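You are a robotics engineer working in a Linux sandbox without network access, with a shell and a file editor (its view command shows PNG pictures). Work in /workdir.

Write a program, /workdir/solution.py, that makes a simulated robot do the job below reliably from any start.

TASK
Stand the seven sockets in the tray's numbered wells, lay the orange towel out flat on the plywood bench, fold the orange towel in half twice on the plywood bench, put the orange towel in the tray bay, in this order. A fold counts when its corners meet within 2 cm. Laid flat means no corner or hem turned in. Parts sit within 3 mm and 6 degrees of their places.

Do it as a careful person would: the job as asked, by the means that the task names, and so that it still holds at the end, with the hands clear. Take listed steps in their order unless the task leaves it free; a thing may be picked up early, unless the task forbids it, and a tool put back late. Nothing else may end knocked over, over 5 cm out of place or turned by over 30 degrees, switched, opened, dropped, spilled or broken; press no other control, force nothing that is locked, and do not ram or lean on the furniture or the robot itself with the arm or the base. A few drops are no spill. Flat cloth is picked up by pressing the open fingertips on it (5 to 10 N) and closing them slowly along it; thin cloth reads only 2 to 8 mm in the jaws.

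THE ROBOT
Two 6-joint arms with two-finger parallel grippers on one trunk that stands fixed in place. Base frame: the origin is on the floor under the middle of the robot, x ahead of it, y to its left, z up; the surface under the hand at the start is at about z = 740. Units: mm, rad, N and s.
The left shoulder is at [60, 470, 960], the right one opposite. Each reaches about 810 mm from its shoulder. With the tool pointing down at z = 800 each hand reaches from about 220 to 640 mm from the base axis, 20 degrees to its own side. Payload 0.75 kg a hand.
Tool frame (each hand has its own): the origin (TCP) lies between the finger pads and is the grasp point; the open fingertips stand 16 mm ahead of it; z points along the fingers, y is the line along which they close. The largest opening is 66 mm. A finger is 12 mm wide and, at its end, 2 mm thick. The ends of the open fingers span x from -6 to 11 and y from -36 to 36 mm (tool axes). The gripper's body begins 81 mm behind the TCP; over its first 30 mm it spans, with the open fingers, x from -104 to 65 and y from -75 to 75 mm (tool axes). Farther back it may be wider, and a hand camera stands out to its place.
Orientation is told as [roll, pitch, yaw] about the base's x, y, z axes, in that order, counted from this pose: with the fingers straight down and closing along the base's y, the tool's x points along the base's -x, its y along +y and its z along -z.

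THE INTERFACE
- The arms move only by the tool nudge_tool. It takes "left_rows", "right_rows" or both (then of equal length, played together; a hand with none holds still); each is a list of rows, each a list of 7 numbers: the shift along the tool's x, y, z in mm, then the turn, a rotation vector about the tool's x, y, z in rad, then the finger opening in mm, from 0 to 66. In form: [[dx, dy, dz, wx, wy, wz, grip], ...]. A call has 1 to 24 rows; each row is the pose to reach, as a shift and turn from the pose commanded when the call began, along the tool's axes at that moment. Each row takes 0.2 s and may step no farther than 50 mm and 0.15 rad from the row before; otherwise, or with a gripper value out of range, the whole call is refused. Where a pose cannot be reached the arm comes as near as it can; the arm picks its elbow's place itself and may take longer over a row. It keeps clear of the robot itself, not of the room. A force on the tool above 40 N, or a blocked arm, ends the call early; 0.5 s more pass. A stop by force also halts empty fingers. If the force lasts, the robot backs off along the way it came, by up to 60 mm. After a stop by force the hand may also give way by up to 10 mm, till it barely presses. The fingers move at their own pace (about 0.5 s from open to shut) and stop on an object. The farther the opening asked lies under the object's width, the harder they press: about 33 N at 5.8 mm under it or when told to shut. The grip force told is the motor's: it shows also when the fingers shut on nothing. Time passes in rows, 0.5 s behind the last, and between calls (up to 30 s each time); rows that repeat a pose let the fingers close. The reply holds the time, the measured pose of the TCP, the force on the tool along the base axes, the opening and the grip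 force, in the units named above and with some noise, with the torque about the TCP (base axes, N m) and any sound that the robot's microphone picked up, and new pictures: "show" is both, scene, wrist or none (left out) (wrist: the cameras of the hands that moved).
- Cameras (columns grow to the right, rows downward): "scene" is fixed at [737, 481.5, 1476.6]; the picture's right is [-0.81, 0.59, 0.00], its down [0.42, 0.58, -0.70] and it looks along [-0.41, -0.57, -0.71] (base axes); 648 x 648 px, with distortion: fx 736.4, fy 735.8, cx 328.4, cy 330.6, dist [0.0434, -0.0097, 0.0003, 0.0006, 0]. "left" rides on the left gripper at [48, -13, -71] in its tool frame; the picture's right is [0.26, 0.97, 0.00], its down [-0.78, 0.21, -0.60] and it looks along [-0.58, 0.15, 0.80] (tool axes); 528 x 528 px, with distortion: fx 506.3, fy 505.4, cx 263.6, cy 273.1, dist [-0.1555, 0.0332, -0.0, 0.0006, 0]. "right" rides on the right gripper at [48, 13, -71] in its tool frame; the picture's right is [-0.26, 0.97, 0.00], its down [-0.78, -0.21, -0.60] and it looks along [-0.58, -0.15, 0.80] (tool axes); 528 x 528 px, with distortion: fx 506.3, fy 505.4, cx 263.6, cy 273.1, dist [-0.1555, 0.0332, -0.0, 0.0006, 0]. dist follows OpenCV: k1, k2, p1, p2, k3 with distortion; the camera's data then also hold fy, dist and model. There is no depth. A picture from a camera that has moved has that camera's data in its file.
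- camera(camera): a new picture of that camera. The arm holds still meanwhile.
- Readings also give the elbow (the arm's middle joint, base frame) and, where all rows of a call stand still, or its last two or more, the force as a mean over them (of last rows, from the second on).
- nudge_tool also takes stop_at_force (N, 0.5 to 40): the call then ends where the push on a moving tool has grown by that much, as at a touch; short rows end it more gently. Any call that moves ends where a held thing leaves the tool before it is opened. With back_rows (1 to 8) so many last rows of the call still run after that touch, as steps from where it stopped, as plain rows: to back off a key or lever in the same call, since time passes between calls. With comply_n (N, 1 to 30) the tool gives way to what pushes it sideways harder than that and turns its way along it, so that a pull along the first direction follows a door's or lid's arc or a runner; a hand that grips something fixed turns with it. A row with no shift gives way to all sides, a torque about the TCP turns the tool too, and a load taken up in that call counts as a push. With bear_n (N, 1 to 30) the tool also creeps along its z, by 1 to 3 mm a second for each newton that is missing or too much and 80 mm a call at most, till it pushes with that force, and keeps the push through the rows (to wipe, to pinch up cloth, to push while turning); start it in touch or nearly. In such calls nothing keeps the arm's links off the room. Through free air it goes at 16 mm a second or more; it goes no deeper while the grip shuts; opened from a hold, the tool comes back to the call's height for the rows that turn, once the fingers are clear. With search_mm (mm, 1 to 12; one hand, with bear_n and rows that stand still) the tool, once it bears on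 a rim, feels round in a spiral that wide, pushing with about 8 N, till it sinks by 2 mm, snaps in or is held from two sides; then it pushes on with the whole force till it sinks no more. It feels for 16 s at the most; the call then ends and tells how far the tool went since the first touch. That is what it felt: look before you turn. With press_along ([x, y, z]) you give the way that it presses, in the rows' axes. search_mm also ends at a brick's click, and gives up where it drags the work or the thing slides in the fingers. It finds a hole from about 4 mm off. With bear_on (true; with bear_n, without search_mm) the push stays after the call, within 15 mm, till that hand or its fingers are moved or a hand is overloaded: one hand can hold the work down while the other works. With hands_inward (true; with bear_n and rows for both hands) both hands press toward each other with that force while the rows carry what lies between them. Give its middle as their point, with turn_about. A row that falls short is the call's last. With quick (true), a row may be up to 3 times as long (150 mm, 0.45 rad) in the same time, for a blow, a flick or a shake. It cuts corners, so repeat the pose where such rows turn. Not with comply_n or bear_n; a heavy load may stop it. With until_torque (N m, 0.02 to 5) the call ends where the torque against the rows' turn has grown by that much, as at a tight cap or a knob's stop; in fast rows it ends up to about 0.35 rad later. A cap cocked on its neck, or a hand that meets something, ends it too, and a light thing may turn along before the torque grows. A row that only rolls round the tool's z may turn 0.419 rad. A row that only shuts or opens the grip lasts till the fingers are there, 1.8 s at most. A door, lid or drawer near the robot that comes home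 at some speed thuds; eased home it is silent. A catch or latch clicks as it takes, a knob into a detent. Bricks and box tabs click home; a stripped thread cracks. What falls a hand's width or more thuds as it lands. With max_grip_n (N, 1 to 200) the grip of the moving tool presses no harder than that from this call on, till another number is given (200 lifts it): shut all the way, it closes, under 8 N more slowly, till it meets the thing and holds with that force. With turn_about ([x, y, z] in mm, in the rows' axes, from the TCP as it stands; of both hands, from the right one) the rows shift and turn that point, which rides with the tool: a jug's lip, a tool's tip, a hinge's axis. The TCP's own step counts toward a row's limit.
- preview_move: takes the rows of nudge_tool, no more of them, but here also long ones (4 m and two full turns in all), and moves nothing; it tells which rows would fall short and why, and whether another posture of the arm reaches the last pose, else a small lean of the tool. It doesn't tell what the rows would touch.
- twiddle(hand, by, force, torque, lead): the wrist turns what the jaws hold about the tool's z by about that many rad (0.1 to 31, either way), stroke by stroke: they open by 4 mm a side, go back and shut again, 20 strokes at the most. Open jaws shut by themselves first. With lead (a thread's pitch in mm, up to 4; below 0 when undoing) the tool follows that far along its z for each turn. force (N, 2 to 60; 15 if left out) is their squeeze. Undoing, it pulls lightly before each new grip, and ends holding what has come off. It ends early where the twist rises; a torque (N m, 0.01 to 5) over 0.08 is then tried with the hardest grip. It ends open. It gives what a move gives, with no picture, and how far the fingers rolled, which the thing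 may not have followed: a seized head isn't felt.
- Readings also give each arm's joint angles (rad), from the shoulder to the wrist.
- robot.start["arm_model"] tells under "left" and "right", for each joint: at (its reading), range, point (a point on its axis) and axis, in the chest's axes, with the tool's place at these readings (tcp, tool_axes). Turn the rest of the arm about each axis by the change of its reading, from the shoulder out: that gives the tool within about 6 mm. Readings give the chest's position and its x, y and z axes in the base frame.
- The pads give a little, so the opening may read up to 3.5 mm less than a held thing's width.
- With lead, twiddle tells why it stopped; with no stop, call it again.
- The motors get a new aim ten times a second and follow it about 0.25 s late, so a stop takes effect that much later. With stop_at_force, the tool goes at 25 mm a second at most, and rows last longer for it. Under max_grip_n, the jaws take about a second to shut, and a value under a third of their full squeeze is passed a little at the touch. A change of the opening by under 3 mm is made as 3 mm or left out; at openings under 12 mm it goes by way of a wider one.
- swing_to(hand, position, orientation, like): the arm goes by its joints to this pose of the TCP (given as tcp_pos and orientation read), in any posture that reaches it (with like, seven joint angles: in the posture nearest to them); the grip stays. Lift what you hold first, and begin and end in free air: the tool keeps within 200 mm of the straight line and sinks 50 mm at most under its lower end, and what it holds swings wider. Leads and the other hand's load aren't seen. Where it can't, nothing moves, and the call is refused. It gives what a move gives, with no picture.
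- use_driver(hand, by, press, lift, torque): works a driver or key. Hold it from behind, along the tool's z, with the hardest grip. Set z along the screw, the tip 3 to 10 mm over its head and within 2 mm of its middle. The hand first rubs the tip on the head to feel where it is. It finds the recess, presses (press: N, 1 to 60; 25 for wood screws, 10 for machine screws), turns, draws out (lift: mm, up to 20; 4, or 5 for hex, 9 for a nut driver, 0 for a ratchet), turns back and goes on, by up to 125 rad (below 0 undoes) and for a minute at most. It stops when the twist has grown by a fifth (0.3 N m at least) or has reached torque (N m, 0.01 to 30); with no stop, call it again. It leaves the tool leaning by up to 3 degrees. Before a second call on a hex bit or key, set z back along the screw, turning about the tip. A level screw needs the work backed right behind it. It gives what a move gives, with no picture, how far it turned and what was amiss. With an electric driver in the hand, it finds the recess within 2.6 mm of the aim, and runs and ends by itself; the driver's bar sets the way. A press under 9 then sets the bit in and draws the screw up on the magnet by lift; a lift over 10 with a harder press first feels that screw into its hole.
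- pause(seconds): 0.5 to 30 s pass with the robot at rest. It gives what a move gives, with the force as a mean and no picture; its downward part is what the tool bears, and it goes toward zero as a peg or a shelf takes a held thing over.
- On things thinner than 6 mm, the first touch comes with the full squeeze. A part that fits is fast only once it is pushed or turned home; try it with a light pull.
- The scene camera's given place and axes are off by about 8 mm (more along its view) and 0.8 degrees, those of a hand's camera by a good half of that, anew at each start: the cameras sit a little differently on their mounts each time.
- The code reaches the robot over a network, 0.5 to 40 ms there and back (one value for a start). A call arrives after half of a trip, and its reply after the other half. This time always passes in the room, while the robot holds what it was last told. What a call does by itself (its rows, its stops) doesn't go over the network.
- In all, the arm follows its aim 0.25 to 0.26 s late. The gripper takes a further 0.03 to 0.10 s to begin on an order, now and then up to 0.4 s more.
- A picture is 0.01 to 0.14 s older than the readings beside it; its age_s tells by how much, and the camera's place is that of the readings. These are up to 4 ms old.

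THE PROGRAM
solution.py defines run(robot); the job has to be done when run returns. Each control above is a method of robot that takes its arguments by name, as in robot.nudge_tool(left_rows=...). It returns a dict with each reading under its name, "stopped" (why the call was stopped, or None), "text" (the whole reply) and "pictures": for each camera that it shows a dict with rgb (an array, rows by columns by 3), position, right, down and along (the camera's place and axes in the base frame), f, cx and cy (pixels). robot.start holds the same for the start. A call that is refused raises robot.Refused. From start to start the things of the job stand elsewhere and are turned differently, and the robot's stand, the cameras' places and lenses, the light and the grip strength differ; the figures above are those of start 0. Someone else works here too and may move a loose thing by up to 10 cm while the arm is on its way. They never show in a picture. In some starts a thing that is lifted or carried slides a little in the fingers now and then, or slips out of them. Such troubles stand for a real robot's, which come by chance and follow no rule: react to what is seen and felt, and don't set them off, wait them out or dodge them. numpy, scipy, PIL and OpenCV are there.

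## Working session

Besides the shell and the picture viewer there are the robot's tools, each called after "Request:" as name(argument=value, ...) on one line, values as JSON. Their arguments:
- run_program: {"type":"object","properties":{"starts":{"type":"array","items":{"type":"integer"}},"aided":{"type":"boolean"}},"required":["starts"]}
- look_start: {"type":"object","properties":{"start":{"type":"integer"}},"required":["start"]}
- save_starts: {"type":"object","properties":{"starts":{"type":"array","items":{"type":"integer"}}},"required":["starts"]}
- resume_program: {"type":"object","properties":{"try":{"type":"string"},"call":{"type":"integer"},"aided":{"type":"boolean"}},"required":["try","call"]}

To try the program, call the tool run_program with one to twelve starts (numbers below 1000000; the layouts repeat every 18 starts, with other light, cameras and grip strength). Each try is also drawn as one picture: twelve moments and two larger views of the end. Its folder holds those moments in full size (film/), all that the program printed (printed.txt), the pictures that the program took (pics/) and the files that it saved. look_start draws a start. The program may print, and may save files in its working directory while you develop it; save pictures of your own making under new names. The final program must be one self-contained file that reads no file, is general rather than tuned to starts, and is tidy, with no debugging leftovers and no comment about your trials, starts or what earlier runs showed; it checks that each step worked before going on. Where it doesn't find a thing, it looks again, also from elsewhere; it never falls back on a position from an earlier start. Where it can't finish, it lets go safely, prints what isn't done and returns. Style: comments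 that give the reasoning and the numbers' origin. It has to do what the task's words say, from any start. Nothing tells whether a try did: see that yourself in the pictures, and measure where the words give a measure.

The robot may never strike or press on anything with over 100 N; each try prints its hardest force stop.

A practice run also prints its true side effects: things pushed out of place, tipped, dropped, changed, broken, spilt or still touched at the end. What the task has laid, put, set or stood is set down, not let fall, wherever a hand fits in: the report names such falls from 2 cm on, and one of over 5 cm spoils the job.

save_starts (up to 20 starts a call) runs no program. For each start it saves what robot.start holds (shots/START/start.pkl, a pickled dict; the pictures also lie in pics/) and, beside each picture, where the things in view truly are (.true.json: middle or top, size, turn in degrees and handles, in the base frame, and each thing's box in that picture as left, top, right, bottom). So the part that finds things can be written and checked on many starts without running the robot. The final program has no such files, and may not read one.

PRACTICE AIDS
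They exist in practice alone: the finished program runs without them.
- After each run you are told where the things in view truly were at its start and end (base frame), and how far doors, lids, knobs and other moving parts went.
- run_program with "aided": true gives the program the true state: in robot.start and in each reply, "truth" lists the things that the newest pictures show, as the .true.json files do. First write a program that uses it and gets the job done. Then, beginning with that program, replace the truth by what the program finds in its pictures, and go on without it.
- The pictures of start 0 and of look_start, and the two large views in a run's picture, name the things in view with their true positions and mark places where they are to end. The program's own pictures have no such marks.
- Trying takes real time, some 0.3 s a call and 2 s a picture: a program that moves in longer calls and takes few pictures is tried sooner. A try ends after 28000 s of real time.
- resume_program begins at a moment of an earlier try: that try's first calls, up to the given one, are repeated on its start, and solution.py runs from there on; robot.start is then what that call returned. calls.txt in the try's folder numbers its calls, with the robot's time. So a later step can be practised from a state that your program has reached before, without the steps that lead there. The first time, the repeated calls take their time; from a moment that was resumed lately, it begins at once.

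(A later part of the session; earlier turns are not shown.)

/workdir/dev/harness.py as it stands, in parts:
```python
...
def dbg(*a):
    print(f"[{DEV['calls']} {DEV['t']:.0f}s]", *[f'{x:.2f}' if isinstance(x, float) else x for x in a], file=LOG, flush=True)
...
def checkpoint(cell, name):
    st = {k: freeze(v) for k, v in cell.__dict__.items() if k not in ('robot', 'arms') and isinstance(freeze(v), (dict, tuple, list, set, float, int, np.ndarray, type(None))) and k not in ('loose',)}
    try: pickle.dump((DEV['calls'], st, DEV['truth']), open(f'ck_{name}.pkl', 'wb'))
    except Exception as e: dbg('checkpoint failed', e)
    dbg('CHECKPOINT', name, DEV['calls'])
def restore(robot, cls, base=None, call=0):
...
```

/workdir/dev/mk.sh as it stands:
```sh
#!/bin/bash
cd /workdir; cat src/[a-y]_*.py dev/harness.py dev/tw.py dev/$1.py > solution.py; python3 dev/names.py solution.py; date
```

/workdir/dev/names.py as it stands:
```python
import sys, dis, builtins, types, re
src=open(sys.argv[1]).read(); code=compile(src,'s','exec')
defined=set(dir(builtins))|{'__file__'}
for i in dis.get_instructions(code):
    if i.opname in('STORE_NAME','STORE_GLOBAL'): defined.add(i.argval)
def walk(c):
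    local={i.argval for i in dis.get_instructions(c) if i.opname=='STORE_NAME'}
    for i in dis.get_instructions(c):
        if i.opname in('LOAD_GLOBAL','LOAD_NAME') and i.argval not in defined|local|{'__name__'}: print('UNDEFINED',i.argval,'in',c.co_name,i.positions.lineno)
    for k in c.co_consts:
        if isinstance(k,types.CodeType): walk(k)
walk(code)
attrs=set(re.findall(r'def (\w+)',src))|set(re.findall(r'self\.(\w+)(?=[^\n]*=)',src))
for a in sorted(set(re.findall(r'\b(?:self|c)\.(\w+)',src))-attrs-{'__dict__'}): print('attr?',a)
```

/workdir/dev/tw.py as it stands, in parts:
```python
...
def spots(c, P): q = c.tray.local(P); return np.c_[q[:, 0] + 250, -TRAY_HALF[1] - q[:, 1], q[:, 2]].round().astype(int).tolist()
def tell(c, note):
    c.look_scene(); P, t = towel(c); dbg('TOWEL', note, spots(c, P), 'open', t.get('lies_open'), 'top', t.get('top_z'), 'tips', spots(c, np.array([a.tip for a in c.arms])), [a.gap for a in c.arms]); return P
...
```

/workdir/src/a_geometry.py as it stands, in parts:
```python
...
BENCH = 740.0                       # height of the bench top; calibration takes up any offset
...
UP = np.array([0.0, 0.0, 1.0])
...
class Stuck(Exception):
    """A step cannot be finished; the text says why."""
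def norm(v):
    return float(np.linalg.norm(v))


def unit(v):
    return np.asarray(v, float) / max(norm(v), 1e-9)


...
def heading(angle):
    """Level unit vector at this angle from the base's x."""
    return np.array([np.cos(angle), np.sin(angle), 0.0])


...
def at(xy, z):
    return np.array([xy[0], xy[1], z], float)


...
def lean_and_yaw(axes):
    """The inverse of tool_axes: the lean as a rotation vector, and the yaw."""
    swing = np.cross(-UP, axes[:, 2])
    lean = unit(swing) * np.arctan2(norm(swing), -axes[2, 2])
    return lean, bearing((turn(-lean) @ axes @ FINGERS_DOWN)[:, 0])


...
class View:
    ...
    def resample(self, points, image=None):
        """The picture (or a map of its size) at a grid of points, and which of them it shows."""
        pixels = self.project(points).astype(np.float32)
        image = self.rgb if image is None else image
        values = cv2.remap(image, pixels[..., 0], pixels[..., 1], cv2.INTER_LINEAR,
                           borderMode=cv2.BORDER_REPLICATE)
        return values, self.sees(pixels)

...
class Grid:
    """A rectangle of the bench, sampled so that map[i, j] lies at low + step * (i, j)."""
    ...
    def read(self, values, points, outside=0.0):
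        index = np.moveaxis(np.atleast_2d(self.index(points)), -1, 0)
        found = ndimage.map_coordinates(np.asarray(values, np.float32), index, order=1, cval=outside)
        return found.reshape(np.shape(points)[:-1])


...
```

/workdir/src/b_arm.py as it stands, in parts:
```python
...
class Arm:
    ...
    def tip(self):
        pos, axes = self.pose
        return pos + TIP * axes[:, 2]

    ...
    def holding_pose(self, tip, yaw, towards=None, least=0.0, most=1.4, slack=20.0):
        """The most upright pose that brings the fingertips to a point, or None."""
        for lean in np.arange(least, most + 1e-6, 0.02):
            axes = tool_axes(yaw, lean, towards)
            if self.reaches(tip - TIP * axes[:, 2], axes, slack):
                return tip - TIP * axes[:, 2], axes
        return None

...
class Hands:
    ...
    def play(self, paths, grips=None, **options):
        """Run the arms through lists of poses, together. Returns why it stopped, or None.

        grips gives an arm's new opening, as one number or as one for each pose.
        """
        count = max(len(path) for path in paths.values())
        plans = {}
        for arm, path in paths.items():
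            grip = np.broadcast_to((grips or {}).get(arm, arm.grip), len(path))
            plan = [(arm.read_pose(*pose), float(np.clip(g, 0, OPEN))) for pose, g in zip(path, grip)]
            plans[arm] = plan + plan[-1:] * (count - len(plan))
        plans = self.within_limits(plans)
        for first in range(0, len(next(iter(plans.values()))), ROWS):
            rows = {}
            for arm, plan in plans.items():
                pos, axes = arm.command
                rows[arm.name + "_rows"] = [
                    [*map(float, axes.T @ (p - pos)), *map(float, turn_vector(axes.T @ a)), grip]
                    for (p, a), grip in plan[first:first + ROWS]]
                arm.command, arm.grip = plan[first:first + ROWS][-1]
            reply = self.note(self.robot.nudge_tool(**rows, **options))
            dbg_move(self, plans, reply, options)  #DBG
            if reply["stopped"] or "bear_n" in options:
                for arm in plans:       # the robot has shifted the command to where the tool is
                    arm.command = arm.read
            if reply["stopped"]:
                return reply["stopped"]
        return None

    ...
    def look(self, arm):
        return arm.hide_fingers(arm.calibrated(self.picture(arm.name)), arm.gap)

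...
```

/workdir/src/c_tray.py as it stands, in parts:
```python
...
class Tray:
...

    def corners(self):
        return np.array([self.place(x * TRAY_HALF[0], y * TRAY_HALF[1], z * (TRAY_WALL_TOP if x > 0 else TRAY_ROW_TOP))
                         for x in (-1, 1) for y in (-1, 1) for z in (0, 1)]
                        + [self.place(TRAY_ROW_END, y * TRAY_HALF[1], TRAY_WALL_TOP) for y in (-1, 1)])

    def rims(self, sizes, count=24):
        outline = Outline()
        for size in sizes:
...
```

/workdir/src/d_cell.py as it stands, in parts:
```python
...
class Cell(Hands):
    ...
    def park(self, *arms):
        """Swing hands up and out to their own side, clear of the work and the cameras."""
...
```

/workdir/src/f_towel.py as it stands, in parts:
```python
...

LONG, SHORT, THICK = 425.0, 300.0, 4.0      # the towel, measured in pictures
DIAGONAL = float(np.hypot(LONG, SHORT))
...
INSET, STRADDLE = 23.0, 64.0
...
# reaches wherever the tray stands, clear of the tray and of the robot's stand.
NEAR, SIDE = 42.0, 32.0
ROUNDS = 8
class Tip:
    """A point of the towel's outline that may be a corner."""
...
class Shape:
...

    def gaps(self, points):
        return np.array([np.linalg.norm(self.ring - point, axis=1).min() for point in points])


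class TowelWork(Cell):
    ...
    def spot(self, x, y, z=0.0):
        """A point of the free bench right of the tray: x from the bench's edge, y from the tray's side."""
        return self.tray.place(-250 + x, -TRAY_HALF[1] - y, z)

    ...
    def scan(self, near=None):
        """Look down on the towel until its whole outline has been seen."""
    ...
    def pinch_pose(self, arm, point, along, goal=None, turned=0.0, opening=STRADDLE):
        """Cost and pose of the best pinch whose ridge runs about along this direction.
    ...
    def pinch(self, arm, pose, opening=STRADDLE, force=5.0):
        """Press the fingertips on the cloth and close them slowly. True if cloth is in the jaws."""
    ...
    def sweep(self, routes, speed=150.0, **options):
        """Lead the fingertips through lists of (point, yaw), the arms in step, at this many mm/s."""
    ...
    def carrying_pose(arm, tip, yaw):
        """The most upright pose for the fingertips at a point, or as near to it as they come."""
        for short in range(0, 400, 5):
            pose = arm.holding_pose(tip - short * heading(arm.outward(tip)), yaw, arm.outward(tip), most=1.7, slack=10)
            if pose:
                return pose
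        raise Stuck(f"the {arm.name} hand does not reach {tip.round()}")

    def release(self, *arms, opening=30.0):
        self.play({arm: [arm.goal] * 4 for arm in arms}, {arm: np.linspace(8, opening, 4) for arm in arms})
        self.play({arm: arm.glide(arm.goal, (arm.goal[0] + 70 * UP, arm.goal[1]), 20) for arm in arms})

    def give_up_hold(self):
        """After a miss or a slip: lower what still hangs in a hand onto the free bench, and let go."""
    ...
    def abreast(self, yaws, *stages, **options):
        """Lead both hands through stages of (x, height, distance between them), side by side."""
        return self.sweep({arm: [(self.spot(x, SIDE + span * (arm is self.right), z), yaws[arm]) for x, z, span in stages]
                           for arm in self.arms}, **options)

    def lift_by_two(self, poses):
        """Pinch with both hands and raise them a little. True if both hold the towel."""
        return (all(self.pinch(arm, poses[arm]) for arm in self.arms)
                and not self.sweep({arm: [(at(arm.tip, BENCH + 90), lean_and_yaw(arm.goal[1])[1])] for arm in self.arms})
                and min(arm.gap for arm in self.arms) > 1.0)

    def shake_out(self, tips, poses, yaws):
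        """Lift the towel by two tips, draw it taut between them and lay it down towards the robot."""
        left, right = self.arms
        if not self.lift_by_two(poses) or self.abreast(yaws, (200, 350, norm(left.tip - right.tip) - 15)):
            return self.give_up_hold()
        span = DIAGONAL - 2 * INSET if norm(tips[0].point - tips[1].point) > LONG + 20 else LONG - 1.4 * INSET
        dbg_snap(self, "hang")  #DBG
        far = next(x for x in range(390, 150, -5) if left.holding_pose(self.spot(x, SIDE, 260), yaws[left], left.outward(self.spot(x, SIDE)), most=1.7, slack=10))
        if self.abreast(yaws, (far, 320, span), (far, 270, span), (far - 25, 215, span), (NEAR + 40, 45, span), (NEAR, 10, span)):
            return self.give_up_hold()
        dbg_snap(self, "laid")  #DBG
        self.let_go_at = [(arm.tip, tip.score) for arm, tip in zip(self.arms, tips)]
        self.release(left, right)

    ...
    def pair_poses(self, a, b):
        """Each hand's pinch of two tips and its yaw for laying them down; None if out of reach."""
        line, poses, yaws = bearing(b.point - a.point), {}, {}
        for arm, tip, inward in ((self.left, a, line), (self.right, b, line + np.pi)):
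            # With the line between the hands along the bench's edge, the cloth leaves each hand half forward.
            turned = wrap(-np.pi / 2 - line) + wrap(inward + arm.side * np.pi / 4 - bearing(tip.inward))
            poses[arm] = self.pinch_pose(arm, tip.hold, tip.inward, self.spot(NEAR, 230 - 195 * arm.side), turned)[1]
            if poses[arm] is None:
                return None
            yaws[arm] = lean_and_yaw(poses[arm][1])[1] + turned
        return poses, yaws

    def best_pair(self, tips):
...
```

View /tmp/o.png

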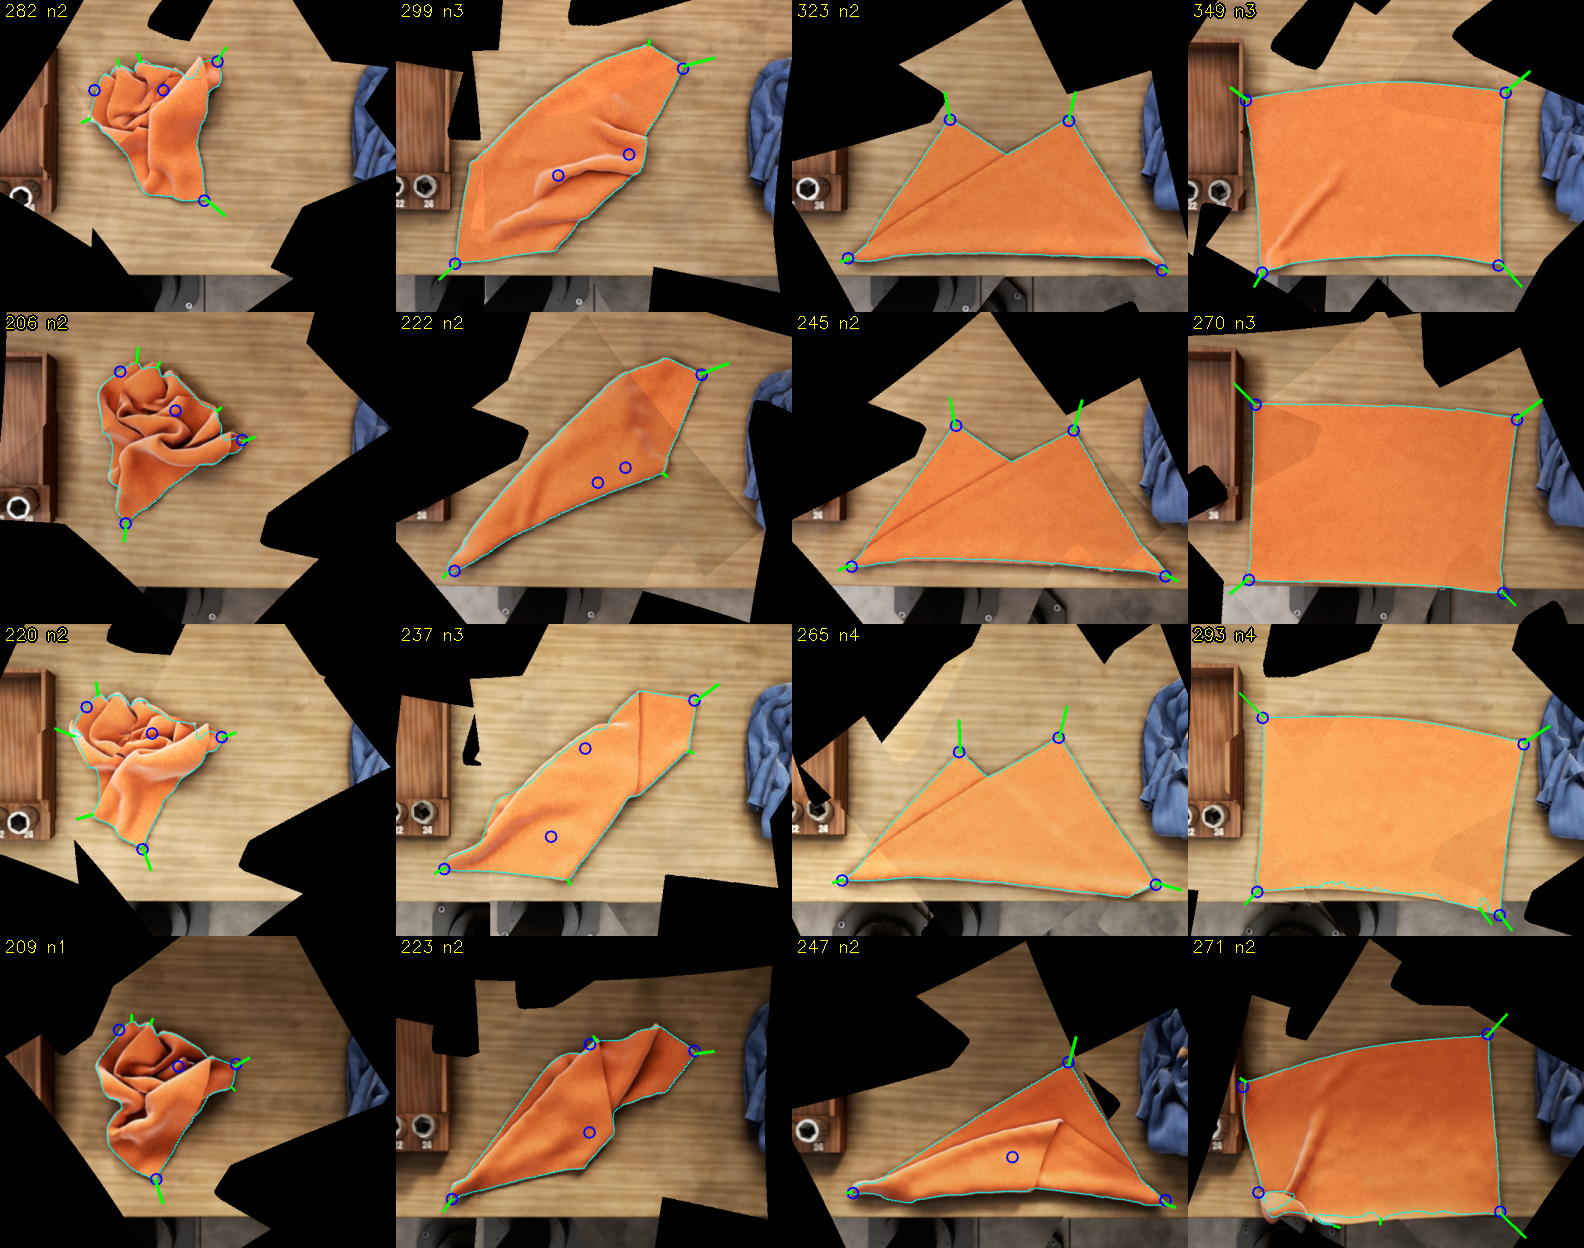

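```bash
cd /workdir && python3 - <<'EOF'
p='src/b_arm.py'; s=open(p).read()
old=s[s.index('            if reply["stopped"] or "bear_n" in options:'):s.index('        return None\n\n    @staticmethod\n    def within_limits')]
new='''            stopped = reply["stopped"] or ("out of reach" in reply["text"] and "out of reach")
            if stopped or "bear_n" in options:
                for arm in plans:       # the robot has shifted the command to where the tool is
                    arm.command = arm.read
            if stopped:
                return stopped
'''
s=s.replace(old,new); open(p,'w').write(s)
p='src/f_towel.py'; s=open(p).read()
s=s.replace("LONG, SHORT, THICK = 425.0, 300.0, 4.0","LONG, SHORT, THICK = 434.0, 290.0, 4.0")
s=s.replace("NEAR, SIDE = 42.0, 32.0","NEAR, SIDE = 48.0, 36.0")
s=s.replace("else LONG - 1.4 * INSET","else LONG - INSET")
a=s.index('        for short in range(0, 400, 5):'); b=s.index('        raise Stuck(f"the {arm.name} hand does not reach')
s=s[:a]+'''        out = arm.outward(tip)
        towards = out + np.pi * (norm((tip - arm.shoulder)[:2]) < 300)
        for short in range(0, 400, 5):
            pose = arm.holding_pose(tip - short * heading(out), yaw, towards, most=1.7, slack=10)
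            if pose:
                return pose
'''+s[b:]
s=s.replace('''    def gaps(self, points):''','''    def corners(self):
        """The outline's points that reach farthest into the corners of its box."""
        box = self.box()
        outward = [unit(unit(c - box[k - 1]) + unit(c - box[(k + 1) % 4])) for k, c in enumerate(box)]
        return [Tip(self.ring[(self.ring @ out).argmax()], -out, 1.0) for out in outward]

    def gaps(self, points):''')
s+='''
    # ---- folding ----

    def corner_ahead(self, arm, guess, out):
        """The corner near guess that points this way, as the hand's camera shows it; None if hidden."""
        grid, view = Grid(guess - 90, guess + 90, 1.0), self.look(arm)
        points = grid.points(BENCH + THICK)
        orange, seen = view.resample(points, view.orange(self.tray))
        cloth = ndimage.binary_opening(seen & (orange > 0.4), iterations=2)
        if not cloth.any():
            return None
        index = np.unravel_index(np.where(cloth, points @ out, -np.inf).argmax(), grid.shape)
        return at(points[index], BENCH) if ndimage.binary_erosion(seen, iterations=5)[index] else None

    def fold_across(self, shape, P):
        """Draw the towel nearer by its near corners, then lay these on the far ones."""
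        left, right = self.arms
        tips = shape.corners()[:2]
        poses, yaws = self.pair_poses(*tips)
        if not self.lift_by_two(poses):
            return self.give_up_hold()
        span = LONG - INSET
        ahead = {arm: self.tray.yaw - arm.side * 0.2 for arm in self.arms}
        dbg('yaws', list(yaws.values()))
        self.abreast(yaws, (10, 120, span))
        self.abreast(ahead, (5, P['z'], span))
        tell(self, 'drawn')
        targets = {}
        for arm in self.arms:
            out = heading(self.tray.yaw + arm.side * np.pi / 4)
            seen = self.corner_ahead(arm, self.spot(165, SIDE + span * (arm is right)), out)
            dbg('seen', seen is not None and spots(self, seen[None]))
            if seen is None: seen = self.spot(165, SIDE + span * (arm is right)) + 12 * out
            targets[arm] = seen - P['inset'] * out
        back = -heading(self.tray.yaw)
        self.sweep({arm: [(targets[arm] + k * back + z * UP, yaws[arm] - arm.side * P['turn'] * f) for k, z, f in ((135, 135, 0.2), (45, 80, 0.7), (0, P['low'] + 12, 1), (0, P['low'], 1))] for arm in self.arms})
        tell(self, 'over'); self.look(left); self.look(right)
        self.release(left, right)
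        tell(self, 'fold 1')

    def fold_along(self, shape, P):
        """Lay the right end of the folded strip on its left end."""
        arm = self.right
        a, b, c, d = (tip.point for tip in shape.corners())
        start, end = (b + c) / 2, (a + d) / 2
        way = unit(end - start)
        hold, goal = start + P['inset2'] * way, end - P['inset2'] * way
        pose = self.pinch_pose(arm, hold, c - b, opening=P['open2'])[1]
        self.park(self.left)
        if not self.pinch(arm, pose, P['open2']):
            return self.give_up_hold()
        self.look(arm)
        yaw = lean_and_yaw(pose[1])[1]
        self.sweep({arm: [(hold + k * (goal - hold) + z * UP, yaw) for k, z in ((0.03, 50), (0.2, 130), (0.5, 185))]})
        tell(self, 'up')
        self.sweep({arm: [(hold + k * (goal - hold) + z * UP, yaw) for k, z in ((0.8, 130), (0.97, 55), (1, 16))]})
        tell(self, 'over'); self.look(arm)
        self.release(arm)
        tell(self, 'fold 2')
'''
open(p,'w').write(s)
EOF
cat > dev/t8.py <<'EOF'
def experiment(robot):
    c = restore(robot, TowelWork); L, R = c.arms
    P = dict(z=170, inset=20, turn=np.pi / 2, low=14, inset2=18, open2=50)
    c.fold_across(c.scan(), P); s = c.scan(); checkpoint(c, 'fold1')
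    c.fold_along(s, P); c.scan(); checkpoint(c, 'fold2')
EOF
dev/mk.sh t8 && python3 -c "import solution; print('ok')"
```

```text
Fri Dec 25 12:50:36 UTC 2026
ok
```

```bash
cd /workdir; ls src dev; wc -l src/*.py dev/*.py; cat dev/t8.py; cat dev/mk.sh; cat dev/harness.py; cat dev/tw.py
```

```text
dev:
base0.py
bp.py
bp2.py
c1.py
c2.py
c3.py
c4.py
c5.py
c6.py
c7.py
e1.py
e2.py
e3.py
e4.py
e5.py
e6.py
f1.py
f2.py
f3.py
harness.py
j1.py
lg.sh
lib.py
mk.sh
names.py
p1.py
plot.py
q.py
q2.py
q3.py
q4.py
s1.py
s2.py
s3.py
s4.py
sc.py
t1.py
t2.py
t3.py
t4.py
t5.py
t6.py
t7.py
t8.py
tw.py
v1.py
v2.py
v3.py
vis.py

src:
a_geometry.py
b_arm.py
c_tray.py
d_cell.py
e_sockets.py
f_towel.py
   277 src/a_geometry.py
   250 src/b_arm.py
   188 src/c_tray.py
   130 src/d_cell.py
   386 src/e_sockets.py
   369 src/f_towel.py
    93 dev/base0.py
    17 dev/bp.py
    13 dev/bp2.py
    13 dev/c1.py
    85 dev/c2.py
    21 dev/c3.py
    33 dev/c4.py
    27 dev/c5.py
    18 dev/c6.py
     8 dev/c7.py
    25 dev/e1.py
    17 dev/e2.py
    23 dev/e3.py
    35 dev/e4.py
    22 dev/e5.py
    13 dev/e6.py
    11 dev/f1.py
    40 dev/f2.py
    11 dev/f3.py
    74 dev/harness.py
    25 dev/j1.py
    41 dev/lib.py
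    14 dev/names.py
    18 dev/p1.py
    16 dev/plot.py
    15 dev/q.py
    10 dev/q2.py
    17 dev/q3.py
    12 dev/q4.py
    21 dev/s1.py
    18 dev/s2.py
    23 dev/s3.py
    13 dev/s4.py
    19 dev/sc.py
    27 dev/t1.py
    19 dev/t2.py
    27 dev/t3.py
     4 dev/t4.py
    13 dev/t5.py
    36 dev/t6.py
    27 dev/t7.py
     5 dev/t8.py
    43 dev/tw.py
     9 dev/v1.py
    10 dev/v2.py
     9 dev/v3.py
    40 dev/vis.py
  2730 total
def experiment(robot):
    c = restore(robot, TowelWork); L, R = c.arms
    P = dict(z=170, inset=20, turn=np.pi / 2, low=14, inset2=18, open2=50)
    c.fold_across(c.scan(), P); s = c.scan(); checkpoint(c, 'fold1')
    c.fold_along(s, P); c.scan(); checkpoint(c, 'fold2')
#!/bin/bash
cd /workdir; cat src/[a-y]_*.py dev/harness.py dev/tw.py dev/$1.py > solution.py; python3 dev/names.py solution.py; date
# ---- development only ----
import pickle, time, os, traceback, sys
np.set_printoptions(precision=1, suppress=True, linewidth=220)
LOG = open('log.txt', 'w'); PICS = []; DEV = {'calls': 0, 'tag': '', 'truth': {}, 't': 0, 'n': {}}
def dbg(*a):
    print(f"[{DEV['calls']} {DEV['t']:.0f}s]", *[f'{x:.2f}' if isinstance(x, float) else x for x in a], file=LOG, flush=True)
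def dbg_move(hands, plans, reply, options):
    for arm in plans:
        p, R = arm.pose; g, G = arm.goal
        dbg('   mv', arm.name[0], 'tip', arm.tip, 'goal-p', g - p, 'rot', np.degrees(turn_vector(G @ R.T)), 'F', arm.force, 'gap', arm.gap,
            reply['stopped'] or '', [l for l in reply['text'].split('\n') if not l.startswith(('left_', 'right_', 'chest', 't:')) and 'joints allow' not in l] or '')
def dbg_img(name, img):
    DEV['k'] = DEV.get('k', 0) + 1
    cv2.imwrite(f"dbg_{DEV['calls']:03d}_{name}.jpg", img[..., ::-1] if img.ndim == 3 else img)
class Spy:
    def __init__(s, robot): s.r = robot; s.start = robot.start; s.Refused = robot.Refused; s.note(robot.start)
    def note(s, res):
        DEV['t'] = res.get('t', DEV['t'])
        for t in res.get('truth', None) or []: DEV['truth'][t['name']] = t
    def __getattr__(s, name):
        def call(**kw):
            res = getattr(s.r, name)(**kw); DEV['calls'] += 1; s.note(res); return res
        return call
def spy_pictures():
    def wrap_(fn, kind):
        def inner(self, *a):
            v = fn(self, *a); DEV['tag'] = sys._getframe(1).f_code.co_name
            cam = a[0].name if a else 'scene'
            PICS.append(dict(call=DEV['calls'], cam=cam, tag=DEV['tag'], png=cv2.imencode('.png', v.rgb, [cv2.IMWRITE_PNG_COMPRESSION, 1])[1], pos=v.pos, axes=v.axes, focal=v.focal, centre=v.centre, dist=v.dist,
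                             free=np.packbits(v.free), truth=dict(DEV['truth']), poses={m.name: (*m.pose, m.gap) for m in self.arms}, tray=self.tray and (*self.tray.pos[:2], self.tray.yaw)))
            return v
        return inner
    Hands.look = wrap_(Hands.look, 'hand'); Hands.look_scene = wrap_(Hands.look_scene, 'scene')
spy_pictures()
def freeze(o):
    if isinstance(o, (Arm, Tray)): return {'__cls__': type(o).__name__, **o.__dict__}
    return o
def thaw(o):
    if isinstance(o, dict) and '__cls__' in o:
        x = object.__new__(globals()[o['__cls__']]); x.__dict__.update({k: v for k, v in o.items() if k != '__cls__'}); return x
    return o
def checkpoint(cell, name):
    st = {k: freeze(v) for k, v in cell.__dict__.items() if k not in ('robot', 'arms') and isinstance(freeze(v), (dict, tuple, list, set, float, int, np.ndarray, type(None))) and k not in ('loose',)}
    try: pickle.dump((DEV['calls'], st, DEV['truth']), open(f'ck_{name}.pkl', 'wb'))
    except Exception as e: dbg('checkpoint failed', e)
    dbg('CHECKPOINT', name, DEV['calls'])
def restore(robot, cls, base=None, call=0):
    import glob
    best = None
    for f in sorted(glob.glob('/workdir/runs/*/ck_*.pkl'), key=os.path.getmtime):
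        n, st, tr = pickle.load(open(f, 'rb'))
        if 'left_tcp_pos' in robot.start and all(np.abs(st[h]['read'][0] - robot.start[h + '_tcp_pos']).max() < 0.25 for h in ('left', 'right')): best = (f, n, st, tr)
    if base: best = (base, call, *pickle.load(open(glob.glob(f'/workdir/runs/{base}*/ck_*.pkl')[0], 'rb'))[1:])
    f, n, st, tr = best
    cell = object.__new__(cls); cell.__dict__.update({k: thaw(v) for k, v in st.items()}); cell.robot = robot; cell.arms = (cell.left, cell.right)
    if base:
        for arm in cell.arms: arm.note(robot.start); arm.command = arm.read; arm.grip = 0.0 if arm.gap < 20 else arm.gap
    cell.let_go_at = []
    DEV['calls'] = n; DEV['truth'] = {**tr, **DEV['truth']}; dbg('restored', f)
    return cell
def true_of(cell, name):
    t = DEV['truth'][name]; return t
def shift_of(cell): return at(cell.tray.pos - DEV['truth']['call-out tray']['centre'], 0)
WORDS = dict(zip(SIZES, 'eleven thirteen fifteen seventeen nineteen twenty-two twenty-four'.split()))
def run(robot):
    t0 = time.time()
    try: experiment(Spy(robot))
    except Exception: print(traceback.format_exc()[-1200:]); dbg(traceback.format_exc())
    finally:
        pickle.dump(PICS, open('views.pkl', 'wb')); dbg('real time', time.time() - t0)
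def mine(cell, p):
    """truth frame -> my frame"""
    T = DEV['truth']['call-out tray']['centre']; return cell.tray.place(p[0] - T[0], p[1] - T[1], p[2] - BENCH)
def sock(size): return DEV['truth'][WORDS[size] + ' millimetre socket']
def towel(c):
    t = DEV['truth']['orange towel']; return np.array([mine(c, p) for p in t['own_corners']]), t
def snap(c, note='', *arms):
    c.look_scene()
    for a in arms: c.look(a)
    P, t = towel(c); dbg('TOWEL', note, P.round().tolist(), 'open', t.get('lies_open'), 'top', t.get('top_z'), 'sides', np.linalg.norm(P - np.roll(P, -1, 0), axis=1), [a.gap for a in c.arms]); return P
def over(c, arm, target, h=420):
    pose = c.overhead(arm, target, h)
    if pose: c.travel(arm, pose, grip=OPEN); return c.look(arm)
def yaw_of(arm): return lean_and_yaw(arm.goal[1])[1]
SCANS = []
def dbg_snap(c, note):
    if DEV['truth']: snap(c, note)
def dbg_scan(c, grid, mask, shape):
    P = None
    if 'orange towel' in DEV['truth']:
        P, t = towel(c); dbg('SCAN area', round(shape.area / LONG / SHORT, 3), 'open', t.get('lies_open'), 'top', t.get('top_z'), P.round().tolist(), np.linalg.norm(P - np.roll(P, -1, 0), axis=1))
    else: dbg('SCAN area', round(shape.area / LONG / SHORT, 3))
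    for tip in shape.tips()[:6]:
        d = np.linalg.norm((P - tip.point)[:, :2], axis=1) if P is not None else np.zeros(1)
        dbg('      tip', tip.point[:2], float(tip.score), np.array(tip.features) * [57.3, 1, 1, 1], f'c{d.argmin()} {d.min():.0f}')
    SCANS.append(dict(call=DEV['calls'], low=grid.low, mask=np.packbits(mask), shape=mask.shape, truth=P)); pickle.dump(SCANS, open('scans.pkl', 'wb'))
def spots(c, P): q = c.tray.local(P); return np.c_[q[:, 0] + 250, -TRAY_HALF[1] - q[:, 1], q[:, 2]].round().astype(int).tolist()
def tell(c, note):
    c.look_scene(); P, t = towel(c); dbg('TOWEL', note, spots(c, P), 'open', t.get('lies_open'), 'top', t.get('top_z'), 'tips', spots(c, np.array([a.tip for a in c.arms])), [a.gap for a in c.arms]); return P
def pull(c, arm, point, inward, target, inset=INSET, lift=18, look=False):
    hold = at(point, BENCH) + inset * inward; pose = c.pinch_pose(arm, hold, inward)[1]
    if pose is None: dbg('no pose'); return
    ok = c.pinch(arm, pose); y = yaw_of(arm)
    if look: c.look(arm)
    goal = at(target, BENCH) + inset * inward
    s = c.sweep({arm: [(hold + lift * UP, y), (goal + lift * UP, y), (goal + 6 * UP, y)]}, speed=100)
    if look: c.look(arm)
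    c.release(arm); dbg('pulled', ok, s)
class Job(SocketWork, TowelWork): pass
def report_sockets(c):
    c.look_scene()
    T = DEV['truth']['call-out tray']; tr = Tray(*T['centre'][:2], np.radians(T['yaw'] + 90))
    out = []
    for z in SIZES:
        t = sock(z); e = np.array(t['centre']) - (tr.well(z) + (HEIGHT[z] / 2 - WELL_DEPTH) * UP)
        out.append(f"{z}:{norm(e):.1f}/{t.get('tilt')}")
    dbg('SOCKETS', ' '.join(out), T['centre'], T['yaw'])
```

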